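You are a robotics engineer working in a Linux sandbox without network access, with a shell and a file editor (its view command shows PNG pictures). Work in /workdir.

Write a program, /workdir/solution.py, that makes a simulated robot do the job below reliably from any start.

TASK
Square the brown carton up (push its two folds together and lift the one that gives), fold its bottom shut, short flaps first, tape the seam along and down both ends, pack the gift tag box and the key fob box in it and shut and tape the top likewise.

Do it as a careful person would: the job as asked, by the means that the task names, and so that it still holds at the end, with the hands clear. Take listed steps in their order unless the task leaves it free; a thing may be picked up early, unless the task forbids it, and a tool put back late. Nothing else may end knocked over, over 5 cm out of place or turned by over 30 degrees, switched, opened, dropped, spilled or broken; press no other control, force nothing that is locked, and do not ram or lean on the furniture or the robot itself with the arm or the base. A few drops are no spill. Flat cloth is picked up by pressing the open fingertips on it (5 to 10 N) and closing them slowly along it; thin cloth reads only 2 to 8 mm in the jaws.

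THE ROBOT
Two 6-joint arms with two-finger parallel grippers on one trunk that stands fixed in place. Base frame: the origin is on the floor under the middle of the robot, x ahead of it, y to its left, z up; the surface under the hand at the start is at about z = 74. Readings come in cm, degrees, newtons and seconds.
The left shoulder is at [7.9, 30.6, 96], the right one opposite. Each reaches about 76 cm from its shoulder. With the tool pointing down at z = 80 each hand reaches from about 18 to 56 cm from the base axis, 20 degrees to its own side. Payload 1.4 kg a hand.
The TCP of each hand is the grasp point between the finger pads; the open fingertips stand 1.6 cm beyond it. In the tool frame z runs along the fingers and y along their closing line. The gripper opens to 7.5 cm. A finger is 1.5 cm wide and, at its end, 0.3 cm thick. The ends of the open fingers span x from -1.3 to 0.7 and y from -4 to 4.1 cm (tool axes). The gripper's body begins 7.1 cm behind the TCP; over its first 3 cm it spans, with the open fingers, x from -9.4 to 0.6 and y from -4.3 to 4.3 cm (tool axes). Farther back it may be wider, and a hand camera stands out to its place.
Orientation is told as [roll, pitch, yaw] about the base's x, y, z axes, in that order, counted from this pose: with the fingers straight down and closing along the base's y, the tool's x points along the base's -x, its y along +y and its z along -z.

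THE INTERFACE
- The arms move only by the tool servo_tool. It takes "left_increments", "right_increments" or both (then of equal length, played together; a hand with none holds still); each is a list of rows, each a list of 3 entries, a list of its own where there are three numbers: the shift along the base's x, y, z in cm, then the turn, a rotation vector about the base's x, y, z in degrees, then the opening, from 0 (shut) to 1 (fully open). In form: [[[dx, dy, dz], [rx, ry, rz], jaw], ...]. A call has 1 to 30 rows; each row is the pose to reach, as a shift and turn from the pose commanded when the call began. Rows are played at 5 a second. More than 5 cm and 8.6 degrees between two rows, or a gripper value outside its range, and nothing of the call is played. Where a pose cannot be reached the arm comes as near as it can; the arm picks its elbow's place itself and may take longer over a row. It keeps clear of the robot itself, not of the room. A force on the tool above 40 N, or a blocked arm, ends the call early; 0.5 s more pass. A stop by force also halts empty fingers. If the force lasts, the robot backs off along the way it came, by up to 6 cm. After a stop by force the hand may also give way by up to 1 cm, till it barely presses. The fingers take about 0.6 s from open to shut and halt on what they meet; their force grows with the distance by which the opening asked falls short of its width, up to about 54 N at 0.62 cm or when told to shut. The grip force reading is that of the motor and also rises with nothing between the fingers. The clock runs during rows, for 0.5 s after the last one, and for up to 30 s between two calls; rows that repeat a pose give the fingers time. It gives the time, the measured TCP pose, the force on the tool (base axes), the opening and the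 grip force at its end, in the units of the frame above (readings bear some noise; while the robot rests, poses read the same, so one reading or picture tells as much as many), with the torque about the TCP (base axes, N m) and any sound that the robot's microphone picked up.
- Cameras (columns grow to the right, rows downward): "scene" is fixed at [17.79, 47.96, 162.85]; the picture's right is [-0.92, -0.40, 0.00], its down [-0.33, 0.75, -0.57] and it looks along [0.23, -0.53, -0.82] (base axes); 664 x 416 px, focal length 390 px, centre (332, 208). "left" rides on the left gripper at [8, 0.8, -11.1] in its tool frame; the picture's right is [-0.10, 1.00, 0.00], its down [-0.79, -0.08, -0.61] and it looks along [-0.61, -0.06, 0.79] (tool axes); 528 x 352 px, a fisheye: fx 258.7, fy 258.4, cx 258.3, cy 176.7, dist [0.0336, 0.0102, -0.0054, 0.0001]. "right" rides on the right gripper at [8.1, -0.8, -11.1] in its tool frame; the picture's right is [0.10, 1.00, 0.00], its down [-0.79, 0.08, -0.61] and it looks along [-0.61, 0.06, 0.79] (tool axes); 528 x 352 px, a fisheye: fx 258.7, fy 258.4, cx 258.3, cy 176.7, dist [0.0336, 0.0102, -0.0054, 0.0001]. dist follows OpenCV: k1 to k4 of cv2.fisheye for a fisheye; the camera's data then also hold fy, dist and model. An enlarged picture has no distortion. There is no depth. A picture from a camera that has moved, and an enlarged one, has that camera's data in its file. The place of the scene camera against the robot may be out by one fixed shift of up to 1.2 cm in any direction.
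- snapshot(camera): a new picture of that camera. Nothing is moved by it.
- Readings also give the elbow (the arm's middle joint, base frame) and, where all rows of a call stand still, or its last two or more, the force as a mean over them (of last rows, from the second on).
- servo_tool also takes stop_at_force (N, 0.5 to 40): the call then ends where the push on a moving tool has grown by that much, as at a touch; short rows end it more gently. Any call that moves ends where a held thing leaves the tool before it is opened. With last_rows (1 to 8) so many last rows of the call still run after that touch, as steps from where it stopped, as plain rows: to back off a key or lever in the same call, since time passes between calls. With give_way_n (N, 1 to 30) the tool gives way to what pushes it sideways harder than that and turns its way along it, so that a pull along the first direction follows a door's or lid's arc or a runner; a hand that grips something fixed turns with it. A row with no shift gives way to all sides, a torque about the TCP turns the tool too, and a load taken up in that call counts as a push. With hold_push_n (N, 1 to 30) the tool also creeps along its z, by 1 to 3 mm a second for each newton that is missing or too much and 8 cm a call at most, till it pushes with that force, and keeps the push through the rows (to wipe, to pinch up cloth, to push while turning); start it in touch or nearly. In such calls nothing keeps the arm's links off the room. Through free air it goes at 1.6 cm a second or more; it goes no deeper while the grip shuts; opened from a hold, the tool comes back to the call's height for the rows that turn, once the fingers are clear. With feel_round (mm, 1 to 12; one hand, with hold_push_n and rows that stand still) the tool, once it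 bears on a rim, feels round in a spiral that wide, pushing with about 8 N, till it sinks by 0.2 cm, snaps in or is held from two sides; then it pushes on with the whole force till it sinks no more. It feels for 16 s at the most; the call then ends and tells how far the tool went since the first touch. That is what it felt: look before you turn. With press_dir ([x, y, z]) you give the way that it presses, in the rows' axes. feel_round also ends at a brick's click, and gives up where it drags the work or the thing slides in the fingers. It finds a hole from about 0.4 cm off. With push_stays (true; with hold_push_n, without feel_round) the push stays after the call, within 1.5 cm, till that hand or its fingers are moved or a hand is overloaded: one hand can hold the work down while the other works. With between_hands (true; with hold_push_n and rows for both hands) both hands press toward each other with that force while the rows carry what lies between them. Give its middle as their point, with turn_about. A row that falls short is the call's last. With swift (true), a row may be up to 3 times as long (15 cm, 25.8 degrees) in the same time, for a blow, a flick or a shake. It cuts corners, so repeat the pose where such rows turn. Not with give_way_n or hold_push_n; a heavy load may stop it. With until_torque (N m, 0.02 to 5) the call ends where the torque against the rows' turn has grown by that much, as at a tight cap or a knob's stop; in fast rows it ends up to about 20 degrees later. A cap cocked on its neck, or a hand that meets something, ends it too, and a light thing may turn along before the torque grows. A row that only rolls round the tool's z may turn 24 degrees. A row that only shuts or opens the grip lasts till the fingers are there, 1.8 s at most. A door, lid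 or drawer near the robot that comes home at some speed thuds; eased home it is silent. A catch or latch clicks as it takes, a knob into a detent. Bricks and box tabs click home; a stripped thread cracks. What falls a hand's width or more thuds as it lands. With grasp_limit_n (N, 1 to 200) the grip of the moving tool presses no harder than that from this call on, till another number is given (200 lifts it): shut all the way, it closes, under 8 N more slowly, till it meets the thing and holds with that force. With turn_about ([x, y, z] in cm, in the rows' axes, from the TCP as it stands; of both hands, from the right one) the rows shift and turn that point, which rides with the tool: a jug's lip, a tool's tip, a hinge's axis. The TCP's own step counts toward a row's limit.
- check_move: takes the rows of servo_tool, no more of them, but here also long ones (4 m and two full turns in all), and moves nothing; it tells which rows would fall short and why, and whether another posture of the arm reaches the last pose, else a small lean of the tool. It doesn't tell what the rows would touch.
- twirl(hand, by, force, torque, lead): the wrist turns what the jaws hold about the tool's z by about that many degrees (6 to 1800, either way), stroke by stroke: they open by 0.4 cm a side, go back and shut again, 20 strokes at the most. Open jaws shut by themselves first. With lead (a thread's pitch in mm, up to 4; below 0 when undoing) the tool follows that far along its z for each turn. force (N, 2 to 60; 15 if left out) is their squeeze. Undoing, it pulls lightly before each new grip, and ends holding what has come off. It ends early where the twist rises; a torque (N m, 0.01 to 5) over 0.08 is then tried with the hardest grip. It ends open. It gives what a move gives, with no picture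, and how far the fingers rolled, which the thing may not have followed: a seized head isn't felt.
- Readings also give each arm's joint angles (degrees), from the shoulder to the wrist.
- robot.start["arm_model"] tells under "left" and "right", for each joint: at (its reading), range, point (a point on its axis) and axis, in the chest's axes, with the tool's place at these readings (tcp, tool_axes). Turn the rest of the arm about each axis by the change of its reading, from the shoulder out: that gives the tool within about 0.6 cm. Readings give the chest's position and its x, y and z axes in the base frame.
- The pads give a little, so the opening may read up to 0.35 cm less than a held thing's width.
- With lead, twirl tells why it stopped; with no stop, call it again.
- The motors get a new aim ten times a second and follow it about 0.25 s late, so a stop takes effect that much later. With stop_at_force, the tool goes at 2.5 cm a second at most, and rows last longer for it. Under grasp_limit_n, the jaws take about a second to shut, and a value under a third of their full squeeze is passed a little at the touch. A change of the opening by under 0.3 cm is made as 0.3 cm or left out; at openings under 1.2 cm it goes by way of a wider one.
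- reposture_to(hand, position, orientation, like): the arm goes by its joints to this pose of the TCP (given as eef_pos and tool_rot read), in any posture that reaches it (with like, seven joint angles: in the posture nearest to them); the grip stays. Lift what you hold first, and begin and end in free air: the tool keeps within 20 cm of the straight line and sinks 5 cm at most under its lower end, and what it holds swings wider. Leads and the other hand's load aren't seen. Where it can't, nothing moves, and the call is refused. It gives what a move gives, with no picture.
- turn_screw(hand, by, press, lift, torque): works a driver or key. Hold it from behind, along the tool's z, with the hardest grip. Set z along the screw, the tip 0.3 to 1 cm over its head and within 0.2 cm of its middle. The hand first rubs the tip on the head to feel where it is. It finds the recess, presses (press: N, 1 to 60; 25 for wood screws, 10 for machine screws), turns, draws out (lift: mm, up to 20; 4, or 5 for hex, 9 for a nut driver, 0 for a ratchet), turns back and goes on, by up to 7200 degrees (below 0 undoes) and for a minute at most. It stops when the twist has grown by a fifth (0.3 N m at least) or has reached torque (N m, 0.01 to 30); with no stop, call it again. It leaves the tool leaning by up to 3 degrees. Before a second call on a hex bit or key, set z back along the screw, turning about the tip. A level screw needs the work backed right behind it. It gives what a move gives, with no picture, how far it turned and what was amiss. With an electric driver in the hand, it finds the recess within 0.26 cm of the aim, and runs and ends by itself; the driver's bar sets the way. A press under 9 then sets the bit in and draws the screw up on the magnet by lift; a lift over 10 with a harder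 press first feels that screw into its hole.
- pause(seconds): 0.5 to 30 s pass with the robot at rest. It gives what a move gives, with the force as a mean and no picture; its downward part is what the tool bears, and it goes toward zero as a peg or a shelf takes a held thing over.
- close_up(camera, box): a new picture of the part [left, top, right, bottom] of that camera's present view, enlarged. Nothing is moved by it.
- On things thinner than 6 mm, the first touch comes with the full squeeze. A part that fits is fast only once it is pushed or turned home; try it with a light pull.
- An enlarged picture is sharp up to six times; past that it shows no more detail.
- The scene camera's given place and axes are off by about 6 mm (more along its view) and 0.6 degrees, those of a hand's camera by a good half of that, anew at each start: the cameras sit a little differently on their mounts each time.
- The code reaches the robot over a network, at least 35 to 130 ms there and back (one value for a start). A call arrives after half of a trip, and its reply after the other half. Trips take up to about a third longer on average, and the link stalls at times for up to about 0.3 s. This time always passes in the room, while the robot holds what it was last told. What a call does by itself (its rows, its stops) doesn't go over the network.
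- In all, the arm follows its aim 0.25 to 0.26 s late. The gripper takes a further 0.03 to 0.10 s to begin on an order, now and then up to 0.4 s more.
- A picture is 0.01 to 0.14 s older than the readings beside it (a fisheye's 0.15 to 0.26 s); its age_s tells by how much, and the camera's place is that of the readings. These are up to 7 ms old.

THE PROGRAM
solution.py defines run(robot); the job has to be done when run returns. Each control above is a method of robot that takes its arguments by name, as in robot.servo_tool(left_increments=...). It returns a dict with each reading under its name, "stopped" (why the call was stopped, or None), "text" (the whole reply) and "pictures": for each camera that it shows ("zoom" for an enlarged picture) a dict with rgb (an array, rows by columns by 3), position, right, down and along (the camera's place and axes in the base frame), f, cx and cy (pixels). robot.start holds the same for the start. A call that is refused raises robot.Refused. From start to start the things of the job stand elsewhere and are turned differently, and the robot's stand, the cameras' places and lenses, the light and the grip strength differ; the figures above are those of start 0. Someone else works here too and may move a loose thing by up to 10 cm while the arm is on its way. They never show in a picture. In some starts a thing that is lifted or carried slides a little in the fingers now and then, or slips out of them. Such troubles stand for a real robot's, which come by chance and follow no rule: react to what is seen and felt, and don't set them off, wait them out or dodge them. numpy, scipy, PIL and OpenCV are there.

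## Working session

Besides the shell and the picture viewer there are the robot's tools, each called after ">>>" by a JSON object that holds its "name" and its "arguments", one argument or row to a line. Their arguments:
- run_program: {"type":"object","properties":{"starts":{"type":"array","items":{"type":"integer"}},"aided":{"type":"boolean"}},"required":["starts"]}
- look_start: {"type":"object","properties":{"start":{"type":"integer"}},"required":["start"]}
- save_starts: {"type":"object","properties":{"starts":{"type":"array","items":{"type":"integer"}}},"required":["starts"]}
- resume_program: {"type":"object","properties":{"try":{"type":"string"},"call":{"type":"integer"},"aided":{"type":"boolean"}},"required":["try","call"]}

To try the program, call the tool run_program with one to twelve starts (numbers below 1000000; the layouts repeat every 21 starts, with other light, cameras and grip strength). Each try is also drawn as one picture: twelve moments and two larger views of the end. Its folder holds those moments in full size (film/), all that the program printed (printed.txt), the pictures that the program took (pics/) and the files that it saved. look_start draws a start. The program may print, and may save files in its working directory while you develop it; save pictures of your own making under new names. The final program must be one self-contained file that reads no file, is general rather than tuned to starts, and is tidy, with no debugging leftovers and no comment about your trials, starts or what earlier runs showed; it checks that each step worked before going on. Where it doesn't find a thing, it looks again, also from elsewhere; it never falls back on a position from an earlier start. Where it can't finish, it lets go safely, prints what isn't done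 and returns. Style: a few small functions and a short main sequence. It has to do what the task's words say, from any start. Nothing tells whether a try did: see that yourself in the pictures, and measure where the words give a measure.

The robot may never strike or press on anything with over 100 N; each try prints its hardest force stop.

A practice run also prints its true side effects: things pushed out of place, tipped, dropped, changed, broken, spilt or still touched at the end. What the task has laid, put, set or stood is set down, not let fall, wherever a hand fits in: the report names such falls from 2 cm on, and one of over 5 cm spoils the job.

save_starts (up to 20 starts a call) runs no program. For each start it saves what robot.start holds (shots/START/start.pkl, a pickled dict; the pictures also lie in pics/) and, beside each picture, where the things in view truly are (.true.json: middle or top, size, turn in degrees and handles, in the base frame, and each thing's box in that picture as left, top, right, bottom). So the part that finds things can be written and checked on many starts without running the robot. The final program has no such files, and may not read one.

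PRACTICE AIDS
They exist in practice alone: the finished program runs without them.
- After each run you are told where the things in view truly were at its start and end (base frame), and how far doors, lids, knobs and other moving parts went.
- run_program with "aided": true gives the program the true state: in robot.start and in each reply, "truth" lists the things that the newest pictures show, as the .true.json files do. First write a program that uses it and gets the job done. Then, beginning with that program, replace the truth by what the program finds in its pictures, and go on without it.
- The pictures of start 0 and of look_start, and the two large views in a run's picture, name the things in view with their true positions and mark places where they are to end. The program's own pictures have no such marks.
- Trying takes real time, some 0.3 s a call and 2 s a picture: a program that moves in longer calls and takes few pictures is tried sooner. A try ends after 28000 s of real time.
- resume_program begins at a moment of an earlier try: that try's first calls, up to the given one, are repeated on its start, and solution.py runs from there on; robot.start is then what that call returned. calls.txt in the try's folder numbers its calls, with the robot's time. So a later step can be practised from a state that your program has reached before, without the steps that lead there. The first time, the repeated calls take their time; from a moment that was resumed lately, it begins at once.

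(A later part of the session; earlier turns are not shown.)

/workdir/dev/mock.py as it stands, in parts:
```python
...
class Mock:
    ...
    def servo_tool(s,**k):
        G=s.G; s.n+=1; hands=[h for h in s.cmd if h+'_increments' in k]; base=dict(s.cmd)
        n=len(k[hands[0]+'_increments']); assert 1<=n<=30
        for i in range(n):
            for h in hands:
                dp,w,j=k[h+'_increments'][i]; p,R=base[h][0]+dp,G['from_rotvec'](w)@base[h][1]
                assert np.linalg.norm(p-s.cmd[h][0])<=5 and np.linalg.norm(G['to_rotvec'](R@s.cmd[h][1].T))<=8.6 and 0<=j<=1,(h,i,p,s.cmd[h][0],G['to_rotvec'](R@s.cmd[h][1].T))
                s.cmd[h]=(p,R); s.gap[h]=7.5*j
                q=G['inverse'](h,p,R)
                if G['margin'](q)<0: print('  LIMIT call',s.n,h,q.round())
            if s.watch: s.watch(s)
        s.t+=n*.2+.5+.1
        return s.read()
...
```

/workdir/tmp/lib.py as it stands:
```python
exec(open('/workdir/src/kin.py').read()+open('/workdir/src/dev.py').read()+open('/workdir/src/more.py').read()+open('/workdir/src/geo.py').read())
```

```bash
cd /workdir; cat prog/e_carton.py prog/f_main.py
```

```text
# ---------------------------------------------------------------- squaring the carton and turning it over

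SQUARING, FOLDING, CREASING = vec(44, -7.5, -90), vec(46, 0, 88), vec(47, -7, 110)
TAPING, PACKING, STAGING, GUN_REST = vec(47, -1, 162), vec(42.5, 4, 90), vec(42, 26, 0), vec(47, -44, -100)
TUBES = [Form("lying", shear) for shear in (76, 83, 69, 55, 35)]


def slide(rig, goal, spots):
    """Presses on the flat carton, with each arm at its spot along it, and drags it to the goal."""
    def press(arm, pose, lift=0, push=NONE):
        heading = bearing(Frame(start)(spots[arm], 0, 0) - arm.shoulder) + pose[2] - start[2]
        return fingertip(Frame(pose, 1.2 + lift)(spots[arm], 0, 0), aim(heading, 10), .7, push)

    def drag(arm):
        pull = unit(press(arm, goal).p - press(arm, start).p) * 2.2
        return [press(arm, start), press(arm, start, 0, -6 * Z),
                *(press(arm, pose, 0, pull - 6 * Z) for pose in between(start, goal)),
                press(arm, goal, 0, -6 * Z), press(arm, goal), press(arm, goal, 4)]
    start = rig.carton.pose
    for arm in spots:
        arm.travel(press(arm, start, 9))
    confirm(rig.carton, spots)
    rig.move({arm: drag(arm) for arm in spots})
    rig.carton.pose = goal


def lay_out(rig):
    """Lays the flat carton straight in the middle."""
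    carton = rig.carton
    for _ in tries("lay the carton straight", lambda: near(carton.pose, SQUARING, 1.8, 4), 5):
        with careful(rig):
            if length(carton.pose[:2] - SQUARING[:2]) > 5:
                rig.left.travel(rig.left.home)
                slide(rig, vec(*SQUARING[:2], carton.pose[2]), {rig.right: 0})
            else:
                slide(rig, SQUARING, {rig.left: -13, rig.right: 13})
        find(carton, rig.arms)


def leaning(arm, C, tip, lean=35, push=NONE):
    """Shut fingers that lean outward, with their flat side toward a fold."""
    return fingertip(tip, rot(C.V, -arm.side * lean) @ aim(C.azimuth + 90, 0), 0, push)


def meet_folds(rig, C, height):
    """Sets the left tip on the table at the left fold, and the right one that much higher at the right fold."""
    def beside(arm, gap, z, push=0):
        return leaning(arm, C, C(-arm.side * (HALF_LENGTH + HALF_WIDTH + gap), 0, level[arm] + z), push=-Z * push)
    level = dict.fromkeys(rig.arms, 0.0)
    for arm in rig.arms:
        arm.travel(beside(arm, 1.7, 9))
    confirm(rig.carton, rig.arms)
    rig.both(beside, (1.7, 1.5), step=2)
    rig.both(beside, (1.7, 0), (1.7, 0, 5), step=.5)
    wanted = {rig.left: rig.left.tip()[2] + .05, rig.right: rig.right.tip()[2] + height}
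    level = {arm: z - TABLE for arm, z in wanted.items()}
    rig.both(beside, (1.7, .4), step=.5)
    for _ in range(4):
        rig.both(beside, (1.1, 0), step=.5, rest=1)
        misses = {arm: z - arm.tip()[2] for arm, z in wanted.items()}
        if max(map(abs, misses.values())) < .05:
            break
        level = {arm: level[arm] + .9 * miss for arm, miss in misses.items()}
    rig.move({rig.left: [beside(rig.left, -.6, 0, 1)], rig.right: [beside(rig.right, -.6, 0)]}, step=.3)


def push_folds(rig, height):
    """Pushes the folds together, lifts the right one and leads it past the upright, as the card springs back."""
    def arc(arm, angle, force, left_lean=35, right_lean=35, radius=15):
        tip = hinge + (C.U * cos(angle) + Z * sin(angle)) * radius
        push = unit(tip - foot) * force
        return leaning(arm, C, foot, left_lean, push - 2 * Z) if arm.side > 0 else leaning(arm, C, tip, right_lean, -push)
    C = Frame(rig.carton.pose)
    meet_folds(rig, C, height)
    foot, hinge, pace = rig.left.tip(), rig.right.tip() - C.U * 15, {"step": .7, "turn": 4}
    rig.both(arc, (0, 6), (5, 15), **pace)
    rig.both(arc, (5, 22), **pace)
    rig.both(arc, (8, 18), (12, 8, 35, 31), (18, 6, 35, 27), (30, 5, 35, 20), **pace)
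    if abs(length(rig.right.tip() - rig.left.tip() + foot - hinge) - 15) > .6:
        rig.both(arc, (15, 4), (0, 2), **pace)
        raise Failed("the fold doesn't give")
    rig.both(arc, (45, 4, 35, 15), (60, 3, 35, 10), (75, 3, 40, 10), (90, 3, 45, 10),
             *((angle, 0, 58, 10, 14.3) for angle in (90, 100, 110, 120, 130, 137)), **pace)
    rig.both(arc, *((angle, 0, 58, 10, 14.3) for angle in range(130, 50, -10)), step=1.2)
    rig.move({rig.left: [leaning(rig.left, C, foot - C.U * 3 + Z * z, 58) for z in (1, 6)],
              rig.right: [arc(rig.right, angle, 0, 58, 10, 16.5) for angle in (55, 50)]}, step=1.5)
    rig.carton.pose, rig.carton.form = vec(*C(-5.7, 0, 0)[:2], C.azimuth), TUBES[0]


def square_up(rig):
    carton = rig.carton
    for attempt in tries("square the carton up", lambda: carton.form.shear > 60):
        check(carton.form == FLAT, "the carton is only half open")
        lay_out(rig)
        with careful(rig):
            push_folds(rig, (.72, .88, .58, .75)[attempt])
        find(carton, rig.arms, [*TUBES, FLAT])


def tumble(rig, start, end, half, below, ahead, way):
    """Squeezes the carton between both hands and gives it a quarter turn about the line between them.

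    The poses are those of that line. Below and ahead of it is the edge that has to clear the table.
    """
    def clamp(arm, share, lift=0.0, gap=0.0, force=6):
        angle = 90 * share
        F = Frame(start + (end - start) * share, below * cos(angle) + ahead * sin(angle) + lift)
        R = rot(F.U, way * (angle - 45) - 13) @ aim(F.azimuth + 90 + 90 * arm.side, 77.5)
        tip = F(arm.side * (half + CARD + gap), 0, 0)
        return Goal(tip - R @ vec(-.6, 0, 1.6), R, half / 13, [(tip, F.U * arm.side * force)])
    for arm in rig.arms:
        arm.travel(clamp(arm, 0, 0, 5, 0))
    confirm(rig.carton, rig.arms)
    rig.both(clamp, (0, 0, 2, 0), (0, 0, .6, 0), (0,), step=.7)
    rig.both(clamp, *((share, 1.3) for share in np.linspace(0, 1, 7)), step=.8, turn=4)
    rig.both(clamp, (1, -.05), (1, 0, 0, 0), (1, 0, 1, 0), step=.5)
    rig.both(clamp, (1, 0, 4, 0), step=1.5)


def stand_up(rig):
    """Stands the open tube on its top flaps."""
    carton, standing = rig.carton, Form("standing", 87.4)
    for _ in tries("stand the carton up", lambda: carton.form.stance == "standing"):
        carton.pose[2] = wrap(carton.pose[2], -90, 180)
        with careful(rig):
            tumble(rig, carton.pose + 180 * Z, FOLDING, HALF_LENGTH, HALF_WIDTH + CARD, HALF_HEIGHT + FLAP, 1)
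            carton.pose, carton.form = FOLDING - 180 * Z, standing
        find(carton, rig.arms, [standing, *TUBES[:3]])
    carton.pose[2] = wrap(carton.pose[2], 90, 180)


def turn_over(rig):
    """Turns the carton onto its taped bottom, by way of one end."""
    carton, middle = rig.carton, vec(46, 0, 90)
    forms = [carton.form, carton.form._replace(stance="on end"), Form("standing", 92.6, below=90)]
    for _ in tries("turn the carton over", lambda: carton.form == forms[2], 5):
        stage = forms.index(carton.form)
        with careful(rig):
            if stage == 0:
                tumble(rig, carton.pose - 90 * Z, middle, HALF_WIDTH, HALF_HEIGHT + FLAP - .65, HALF_LENGTH + CARD, -1)
            else:
                start = vec(*Frame(carton.pose)(-2.2, 0, 0)[:2], carton.pose[2] - 90)
                tumble(rig, start, middle, HALF_WIDTH, HALF_LENGTH + CARD, HALF_HEIGHT + 2.5, -1)
            carton.pose, carton.form = middle + 90 * Z, forms[stage + 1]
        find(carton, rig.arms, [forms[stage + 1], forms[stage]])


# ---------------------------------------------------------------- folding the flaps

Pinch = namedtuple("Pinch", "side tilt deep roll")
FAR_END, NEAR_END = Pinch(-1, 65, 2.2, 180), Pinch(1, 72, 2.2, 0)


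def seam(carton, pose=None):
    """The frame of the seam: U runs along it, at the height of the long flaps' hinges."""
    return Frame(carton.pose if pose is None else pose, carton.form.solids[0].centre[2] + HALF_HEIGHT)


def fold_of(carton, pinch):
    return carton.form.near if pinch.side > 0 else carton.form.far


def pinching(C, pinch, fold, back=0.0, lift=0.0, jaw=None):
    """The left hand on a long flap, reaching in from its end."""
    Q = rot(C.U, pinch.side * fold)
    R = Q @ aim(C.azimuth + 180, pinch.tilt, pinch.roll)
    tip = C(0, pinch.side * HALF_WIDTH, lift) + Q @ C.axes @ vec(HALF_LENGTH - .3 - pinch.deep, pinch.side * CARD / 2, 5)
    return Goal(tip - R @ Z * (1.6 + back), R, jaw)


def take_flap(rig, pinch):
    left, carton, fold = rig.left, rig.carton, fold_of(rig.carton, pinch)
    left.travel(pinching(seam(carton), pinch, fold, back=6, jaw=.5))
    confirm(carton, [left])
    left.move(*(pinching(seam(carton), pinch, fold, back) for back in (5, 0)))
    left.grip(0)
    check(.12 < left.gap() < .6, "the flap isn't in the fingers")


def leave_flap(rig, pinch):
    rig.left.grip(.45)
    rig.left.move(pinching(seam(rig.carton), pinch, fold_of(rig.carton, pinch), back=5), step=1.5)


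def dragging(carton, pinch, goal):
    poses, fold = between(carton.pose, goal), fold_of(carton, pinch)
    return [pinching(seam(carton, pose), pinch, fold, lift=.4) for pose in poses] + [pinching(seam(carton, goal), pinch, fold)]


def drag_by_flap(rig, pinch, goal):
    rig.left.move(*dragging(rig.carton, pinch, goal), step=1.2, turn=5)
    rig.carton.pose = goal.copy()


def place_carton(rig, goal, distance=1.5, angle=4):
    """Slides the open carton to a pose by one of its long flaps."""
    def ease(pinch):
        goals = dragging(carton, pinch, goal)
        return min(rig.left.slack(goals) / 8, rig.left.room(goals, 0, carton).min() / 2, 1)
    carton = rig.carton
    for _ in tries("put the carton in its place", lambda: near(carton.pose, goal, distance, angle)):
        with careful(rig):
            rig.right.travel(rig.right.home)
            middles = [Pinch(side, tilt, 8, 0) for tilt in (45, 55) for side in (-1, 1)]
            pinch = max(middles * (carton.form.far == 0) + [NEAR_END, FAR_END], key=ease)
            take_flap(rig, pinch)
            drag_by_flap(rig, pinch, goal)
            leave_flap(rig, pinch)
        find(carton, rig.arms)


def on_short_flap(arm, C, fold, radius, tilt, load=1.0, v=0.0):
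    """A fingertip on the short flap of the arm's side, pushing as hard as the crease resists."""
    force = load * ((.14 * fold + 2.7) / radius + (fold > 85)) * (fold > 0)
    out, face = Z * cos(fold) - C.U * arm.side * sin(fold), Z * sin(fold) + C.U * arm.side * cos(fold)
    tip = C(arm.side * HALF_LENGTH, v, -CARD) + out * radius + face * CARD
    return fingertip(tip, aim(C.azimuth - 90 - 90 * arm.side, tilt), 0, -face * force)


def fold_short_flaps(rig, packed):
    """Bends the short flaps far in, so that they stay flat; over the boxes the right one is only held down."""
    def stages(arm, *steps):
        return [on_short_flap(arm, C, *step, v=2.5 * packed) for step in steps]
    C, held = seam(rig.carton), (95, 5, 32)
    for arm in rig.arms:
        arm.travel(*stages(arm, (-40, 9, 55)))
    confirm(rig.carton, rig.arms)
    flat = [(-20, 6.5, 55), (0, 6, 55), (20, 6, 55), (40, 6, 50), (60, 5.5, 45), (90, 5.5, 32)]
    beyond = [(110, 5.5, 26), (135, 5.5, 20), (150, 6, 15), (167, 6.3, 12)]
    back = [(150, 6, 15, .8), (135, 5.5, 20, .6), (110, 5.5, 26, .3), (95, 5, 32, .3)]
    rig.move({rig.left: stages(rig.left, *flat, *beyond),
              rig.right: stages(rig.right, *flat, *([held] * 4 if packed else beyond))})
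    rig.call("pause", seconds=10)
    rig.move({rig.left: stages(rig.left, *back), rig.right: stages(rig.right, *([held] * 4 if packed else back))})
    rig.left.move(*stages(rig.left, (85, 5.5, 32, 0), (40, 7, 35, 0), (-10, 11, 45, 0)), step=1.5)
    rig.carton.form = rig.carton.form._replace(short=98)


def crease(rig, pinch, folds):
    """Rolls the pinched flap about its hinge."""
    rig.left.move(*(pinching(seam(rig.carton), pinch, fold) for fold in folds))
    rig.carton.form = rig.carton.form._replace(**{"near" if pinch.side > 0 else "far": folds[-1]})


def fold_flaps(rig, packed):
    """Folds the short flaps in and creases the long ones, so that they lean in over them."""
    carton, flat_and_back = rig.carton, (45, 60, 75, 86, 70, 55, 43)
    for _ in tries("fold the short flaps and the far one", lambda: carton.form.short > 80 and carton.form.far > 30):
        place_carton(rig, FOLDING)
        with careful(rig):
            if carton.form.short < 80 or packed:
                fold_short_flaps(rig, packed)
                find(carton, [rig.left], [carton.form, carton.form._replace(short=40)])
                check(carton.form.short > 80, "a short flap has sprung up")
            take_flap(rig, FAR_END)
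            crease(rig, FAR_END, (15, 30))
            back_off(rig.right, 9)
            rig.right.travel(rig.right.home)
            crease(rig, FAR_END, flat_and_back)
            leave_flap(rig, FAR_END)
        find(carton, rig.arms, [carton.form._replace(far=fold) for fold in (43, 33, 20, 0)])
    for _ in tries("crease the near flap", lambda: carton.form.near > 30):
        with careful(rig):
            take_flap(rig, NEAR_END)
            drag_by_flap(rig, NEAR_END, CREASING)
            crease(rig, NEAR_END, (15, 30, *flat_and_back))
            drag_by_flap(rig, NEAR_END, TAPING)
            leave_flap(rig, NEAR_END)
        find(carton, rig.arms, [carton.form._replace(near=fold) for fold in (43, 33, 20, 0)])


# ---------------------------------------------------------------- taping and packing

TAPING_GRASP = vec(3, 0, 2.4), aim(0, 12, 180)


def rolling(rig, C, u, z, slope, push=NONE):
    """The right hand with the gun's roller at a place of the seam, and its handle at a slope toward U."""
    frame = Frame(NONE)
    frame.axes = np.column_stack([-C.U * cos(slope) - Z * sin(slope), Z * cos(slope) - C.U * sin(slope), C.V])
    frame.origin = C(u, 0, z) - frame.axes @ ROLLER
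    return holding(rig.gun, TAPING_GRASP, frame, (C(u, 0, z), -push))


def astride(C, u, z, gap, push=NONE):
    """The left hand with one fingertip on each long flap."""
    return fingertip(C(u, 0, z), aim(C.azimuth + 180, np.interp(z, (1, 9), (20, 36))), gap / OPENING, push)


def shut_flaps(rig):
    """Presses both long flaps down with the left hand, which stays on them."""
    carton, C = rig.carton, seam(rig.carton)
    rig.left.travel(astride(C, 2.5, 10, 7.5))
    confirm(carton, [rig.left])
    stages = (5.6, 7.5, 0), (4.5, 6, 4), (3, 4.5, 9), (1.5, 3.5, 14), (.4, 3, 20)
    rig.left.move(*(astride(seam(carton), 1.5, z, gap, -Z * force) for z, gap, force in stages), step=.7)
    check(C.of(rig.left.tip())[2] < 1.2, "the long flaps don't go down")
    carton.form = carton.form._replace(far=90, near=90)


def run_tape(rig):
    """Rolls the tape up the far end, along the seam and down the near end, while the left hand holds the carton."""
    def roll(*stages, step=.5):
        rig.right.move(*(rolling(rig, C, *stage) for stage in stages), step=step)
    C, left, wall, top, force = seam(rig.carton), rig.left, HALF_LENGTH + 1.45, 1.5, 5.8
    rig.right.travel(rolling(rig, C, -wall - 3.5, -4.6, 87))
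    roll((-wall - .4, -4.6, 87), (-wall, -4.6, 87, C.U * force))
    roll((-wall, .2, 87, C.U * force))
    roll((-wall, .6, 87, C.U * 2), (-wall + .3, 1.5, 87), (-11.4, 1.8, 87), (-10.6, 1.7, 87), (-10.5, top, 87, -Z * force))
    check(C.of(roller(rig))[2] > .6, "the roller hasn't come over the edge")
    roll((-6.5, top, 87, -Z * force))
    left.move(astride(C, 2, -.2, 3, -Z * 8), astride(C, 2, -.2, 3), astride(C, 3, 1.5, 3), astride(C, 14, 4, 3))
    left.travel(fingertip(C(12, -22, 10), aim(-60, 35)))
    roll((-3, top, 76, -Z * force), (4, top, 50, -Z * force), (9.6, top, 44, -Z * force))
    left.travel(fingertip(C(-3, -4, 4), aim(-60, 30)))
    left.move(*(fingertip(C(-3, -4, .3), aim(-60, 30), 0, -Z * press) for press in (0, 18)), step=.8)
    roll((9.8, top, 44), (11.6, 1.6, 44), (wall, .8, 44), (wall + .1, -.3, 44))
    roll((wall, -.8, 44, -C.U * force), (wall, -5.8, 44, -C.U * force), (wall, -5.8, 44))
    roll((wall + 2.5, -5.5, 44), step=1)
    left.move(*(fingertip(C(-3, -4, z), aim(-60, 30)) for z in (.3, 4)))
    left.travel(left.home)
    roll((wall + 5, -4, 60), (wall + 8, -1, 75), (wall + 8, 4, 75), step=1.2)


def roller(rig):
    p, R = rig.right.pose()
    return p + R @ TAPING_GRASP[1].T @ (ROLLER - TAPING_GRASP[0])


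def tape_shut(rig):
    """Shuts the long flaps and tapes them; each stretch of tape that sticks is heard coming off the roll."""
    carton, leaning_in, stretches = rig.carton, rig.carton.form, 0
    shut = leaning_in._replace(far=90, near=90)
    for _ in tries("tape the seam", lambda: carton.form == shut and stretches >= 15, 3):
        if carton.form != shut:
            place_carton(rig, TAPING, 2, 6)
        rig.heard.clear()
        with careful(rig):
            shut_flaps(rig)
            find(carton, [rig.right], spans=(4, 4, 14))
            take(rig.right, rig.gun, TAPING_GRASP)
            rig.right.move(holding(rig.gun, TAPING_GRASP, Frame(rig.gun.pose, 5)))
            run_tape(rig)
            rig.right.travel(holding(rig.gun, TAPING_GRASP, Frame(GUN_REST, 4)))
            put_down(rig.right, GUN_REST)
        stretches = rig.heard.count("rip")
        find(rig.gun, [rig.right])
        find(carton, rig.arms, [shut, leaning_in])


def lower_in(rig, box, grasp, v, way):
    """Lifts the held box over the flaps and sets it in the carton; the way has (u, height, lean, pitch)."""
    def at(u, height, lean, pitch):
        frame = Frame((*C(u, v, 0)[:2], C.azimuth - 90), height)
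        frame.axes = rot(C.V, lean) @ rot(C.U, -pitch) @ frame.axes
        return frame
    left, C = rig.left, Frame(rig.carton.pose)
    frames = [Frame(box.pose, 3), at(20, 12, 0, 6), at(19, 22, 0, 14), at(*way[0])]
    left.move(*(holding(box, grasp, frame) for frame in frames), step=2)
    left.move(*(holding(box, grasp, at(*stage)) for stage in way[1:]), grasping(grasp, at(*way[-1])), step=.8)
    check(abs(left.gap() - box.width) < .6, f"the {box.name} has slipped")
    check(length(left.pose()[0] - grasping(grasp, at(*way[-1])).p) < 1.6, f"the {box.name} doesn't go in")
    left.held = None
    rig.things.remove(box)
    left.grip((box.width + .8) / OPENING)
    left.move(*(grasping(grasp, at(*stage)) for stage in way[-2::-1]), step=1.5)


def pack(rig, box, off_centre, tilt, v, way):
    grasp = Z * (box.height + .1) - X * off_centre, aim(0, tilt)
    for _ in tries(f"pack the {box.name}", lambda: box not in rig.things, 3):
        place_carton(rig, PACKING, 2, 5)
        find(box, [rig.left])
        relocate(rig, box, [rig.left], [STAGING])
        box.pose[2] = wrap(box.pose[2], 0, 180)
        with careful(rig):
            take(rig.left, box, grasp)
            lower_in(rig, box, grasp, v, way)
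        find(rig.carton, rig.arms)


# ---------------------------------------------------------------- the job

def find_things(rig):
    """Finds everything roughly from above, calibrates on the flat carton, then finds the rest exactly."""
    things, views = rig.things, [arm.look() for arm in rig.arms]
    rig.things = [Thing("working place", None, Shape([block((30, -75, 0), (70, 35, 8))]), NONE)]
    for arm in rig.arms:
        arm.travel(arm.home)
        views.append(arm.look())
    for thing, spans in ((rig.carton, (12, 24, 42)), (rig.tags, (20, 25, 90)), (rig.fobs, (20, 25, 90))):
        thing.pose = next(rough_poses(thing, thing.form, views, spans))
    check(any(calibrate(rig, 3) > .6 for _ in range(3)), "the carton isn't to be seen")
    find(rig.gun, [rig.right], spans=(16, 18, 42))
    for box in (rig.tags, rig.fobs):
        find(box, [rig.left], spans=(11, 11, 90))
    rig.things, rig.gun.home = things, rig.gun.pose.copy()


def make_room(rig):
    """Sets the boxes and the gun aside and lays the carton in the middle, where both arms calibrate on it."""
    stopovers = [(x, y, azimuth) for x in (50, 44, 56) for y in (12, 6, 18) for azimuth in (0, 30, -30)]
    relocate(rig, rig.fobs, rig.arms, [vec(59, 31, 0)], stopovers)
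    relocate(rig, rig.tags, rig.arms, [vec(59, 21, -12)], stopovers)
    lay_out(rig)
    relocate(rig, rig.gun, [rig.right], [GUN_REST])
    check(any(calibrate(rig, 6) > .7 for _ in range(2)), "the arms can't be calibrated")


def shut_bottom(rig):
    stand_up(rig)
    fold_flaps(rig, packed=False)


def pack_boxes(rig):
    turn_over(rig)
    pack(rig, rig.tags, 3.2, 4, 0, [(-1.5, 22, 15, 10), (-3.5, 13, 10, 3), (-5.5, 7, 12, 0), (-7, 1.3, 12, 0)])
    pack(rig, rig.fobs, 2.8, 0, .6, [(1.5, 22, 15, 10), (.8, 13, 10, 4), (.2, 7, 8, 2), (-.2, .9, 7, 0)])


def shut_top(rig):
    fold_flaps(rig, packed=True)


def tidy_up(rig):
    if hasattr(rig.gun, "home"):
        relocate(rig, rig.gun, [rig.right], [rig.gun.home])
    for arm in rig.arms:
        arm.travel(arm.home)


STEPS = [("finding the things", find_things), ("making room", make_room), ("squaring the carton up", square_up),
         ("folding the bottom shut", shut_bottom), ("taping the bottom", tape_shut), ("packing the boxes", pack_boxes),
         ("folding the top shut", shut_top), ("taping the top", tape_shut)]


def run(robot):
    rig, left_to_do = Rig(robot), list(STEPS)
    with careful(rig):
        while left_to_do:
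            left_to_do[0][1](rig)
            left_to_do.pop(0)
    with careful(rig):
        tidy_up(rig)
    print("Not done: " + ", ".join(name for name, _ in left_to_do) if left_to_do else "Done.")
```

```bash
cd /workdir; cat dev/lib.py; cat pr.sh
```

```text
import sys,runpy,os,time,pickle,glob,json; sys.path.insert(0,'/workdir/dev'); from mock import *
os.chdir('/workdir/tmp')
for _f in sorted(glob.glob('/workdir/prog/*.py')): exec(compile(open(_f).read(),_f,'exec'))
from PIL import Image
np.set_printoptions(precision=2,suppress=True,linewidth=170)
class Still:
    def __init__(s,start): s.start=start
def views_of(start,shots):
    rig=Rig(Still(start)); V=[]
    for h,pic,r in shots:
        rig.reading=r
        if 'errors' in r: rig.left.errors,rig.right.errors=r['errors']
        V.append(View(getattr(rig,h),pic))
    return rig,V
def run_views(run):
    st,shots,T=pickle.load(open(f'/workdir/runs/{run}/data.pkl','rb'))[:3]
    return (*views_of(st,shots),T)
def sheet(ims,cols=4,scale=.5,out='/workdir/tmp/m.png'):
    ims=[cv2.resize(np.uint8(np.clip(i,0,255)),None,fx=scale,fy=scale,interpolation=cv2.INTER_AREA if scale<1 else cv2.INTER_CUBIC) for i in ims]
    ims+=[ims[0]*0]*(-len(ims)%cols)
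    Image.fromarray(np.vstack([np.hstack(ims[i:i+cols]) for i in range(0,len(ims),cols)])).save(out)
def draw(v,things,w=4):
    im=np.ascontiguousarray(cv2.resize(np.uint8(np.clip(v.rgb,0,255)),None,fx=2,fy=2,interpolation=cv2.INTER_CUBIC))
    for t in things:
        S=shown(t)
        for p in outline(v,S)[1]: cv2.circle(im,tuple(np.int32((p*2+.5)*8)),14,(255,0,255),-1,shift=3)
        for p in match(v,t.colour,S,w).pixels: cv2.circle(im,tuple(np.int32((p*2+.5)*8)),12,(0,255,255),-1,shift=3)
    return im
def flat(pose): return Thing('carton','brown',FLAT,pose)
def true_flat(T):
    c=T['brown carton']; return vec(*(vec(*c['centre'])+rot(Z,c['yaw'])@X*7.5)[:2],c['yaw'])
def true_box(T,n): return vec(*T[n]['centre'][:2],T[n]['yaw']+90)
def true_gun(T): g=T['blue tape gun']; return vec(*g['handles'][0][:2],g['yaw'])
#!/bin/bash
cd /workdir; cat $(ls -d runs/* | tail -1)/printed.txt | sed 's/ u \[[^]]*\] w \[[^]]*\]//; s/ res .*//' | cut -c1-${2:-200} | head -${1:-60}
```

```bash
cd /workdir; sed -i "s/q=G\['inverse'\](h,p,R)/q=G['inverse'](np.array([6,30 if h=='left' else -30,96]),p,R)/" dev/mock.py; ls shots | tr '\n' ' '; time python3 dev/dry.py [13] [0] -v
```

```text
0 1 10 11 12 13 14 15 16 17 18 19 2 3 4 5 6 7 8 9 Trouble: the right arm can't reach [ 44. -19.  82.]
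   at ['stand_up:128', 'tumble:114', 'travel:124', 'check:31']
  FAILED start 13 seed 0 [array([ 44.16,  -1.33, -90.27]), array([ 58.93,  21.22, -11.3 ]), array([59.17, 31.13, -0.36]), array([ 47.5 , -44.07, -98.66])] [0. 0. 0. 0. 0. 0.] [0. 0. 0. 0. 0. 0.]
13 0 times [40, 177, 224] calls 119 pics 42 cpu 7
    find_thin travel<find_things             margin   2.7 r4 apart  16.6 stand  14.9 shoulder  18.4
    find_thin travel<survey                  margin  10.5 r4 apart   8.3 stand   9.9 shoulder  16.9
    make_room travel<relocate                margin  13.6 r4 apart  17.3 stand  16.5 shoulder  18.4
    make_room travel<take                    margin  13.6 r4 apart  29.7 stand  16.6 shoulder  18.4
    make_room take:55                        margin  13.6 r4 apart  30.7 stand  20.5 shoulder  18.4
    make_room take:56                        margin  13.6 r4 apart  31.5 stand  20.5 shoulder  18.4
    make_room carry:80                       margin  13.6 r4 apart  31.2 stand  20.8 shoulder  18.4
    make_room put_down:63                    margin  13.6 r4 apart  38.8 stand  21.7 shoulder  18.4
    make_room put_down:66                    margin  13.6 r4 apart  38.8 stand  21.7 shoulder  18.4
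    make_room put_down:67                    margin  13.6 r4 apart  38.6 stand  21.7 shoulder  18.4
    make_room travel<lay_out                 margin  13.6 r4 apart  29.6 stand  21.7 shoulder  18.4
    make_room travel<slide                   margin  13.6 l4 apart  30.5 stand  18.7 shoulder  18.4
    make_room slide:25                       margin  13.6 l4 apart  29.1 stand  15.4 shoulder  18.4
    make_room travel<survey                  margin   8.3 l6 apart   7.1 stand   5.9 shoulder  13.5
    make_room travel<make_room               margin  13.6 r4 apart  17.3 stand  21.7 shoulder  18.4
    square_up travel<meet_folds              margin  16.4 l4 apart   8.7 stand  17.8 shoulder  19.2
    square_up meet_folds:55                  margin  32.4 r4 apart  40.0 stand  17.5 shoulder  27.1
    square_up meet_folds:56                  margin  42.0 r4 apart  40.0 stand  17.4 shoulder  27.9
    square_up meet_folds:59                  margin  42.0 r4 apart  40.0 stand  17.4 shoulder  27.9
    square_up meet_folds:61                  margin  42.7 r4 apart  38.8 stand  17.5 shoulder  27.9
    square_up meet_folds:66                  margin  43.8 r4 apart  35.6 stand  17.5 shoulder  27.8
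    square_up push_folds:78                  margin  40.8 r5 apart  23.8 stand  17.1 shoulder  26.9
    square_up push_folds:79                  margin  34.9 r5 apart  18.8 stand  16.8 shoulder  26.7
    square_up push_folds:80                  margin  36.1 r5 apart  19.7 stand  16.9 shoulder  26.7
    square_up push_folds:84                  margin  16.0 r3 apart  15.2 stand  18.4 shoulder  26.8
    square_up push_folds:86                  margin  17.1 r3 apart  16.1 stand  19.1 shoulder  28.5
    square_up push_folds:87                  margin  23.3 r4 apart  32.5 stand  19.2 shoulder  27.6
    square_up travel<survey                  margin   8.4 r4 apart  14.2 stand  18.8 shoulder  24.1
    shut_bott travel<tumble                  margin   7.4 l5 apart  14.4 stand  17.5 shoulder  25.5
real	0m7.716s
user	0m6.931s
sys	0m0.499s
```

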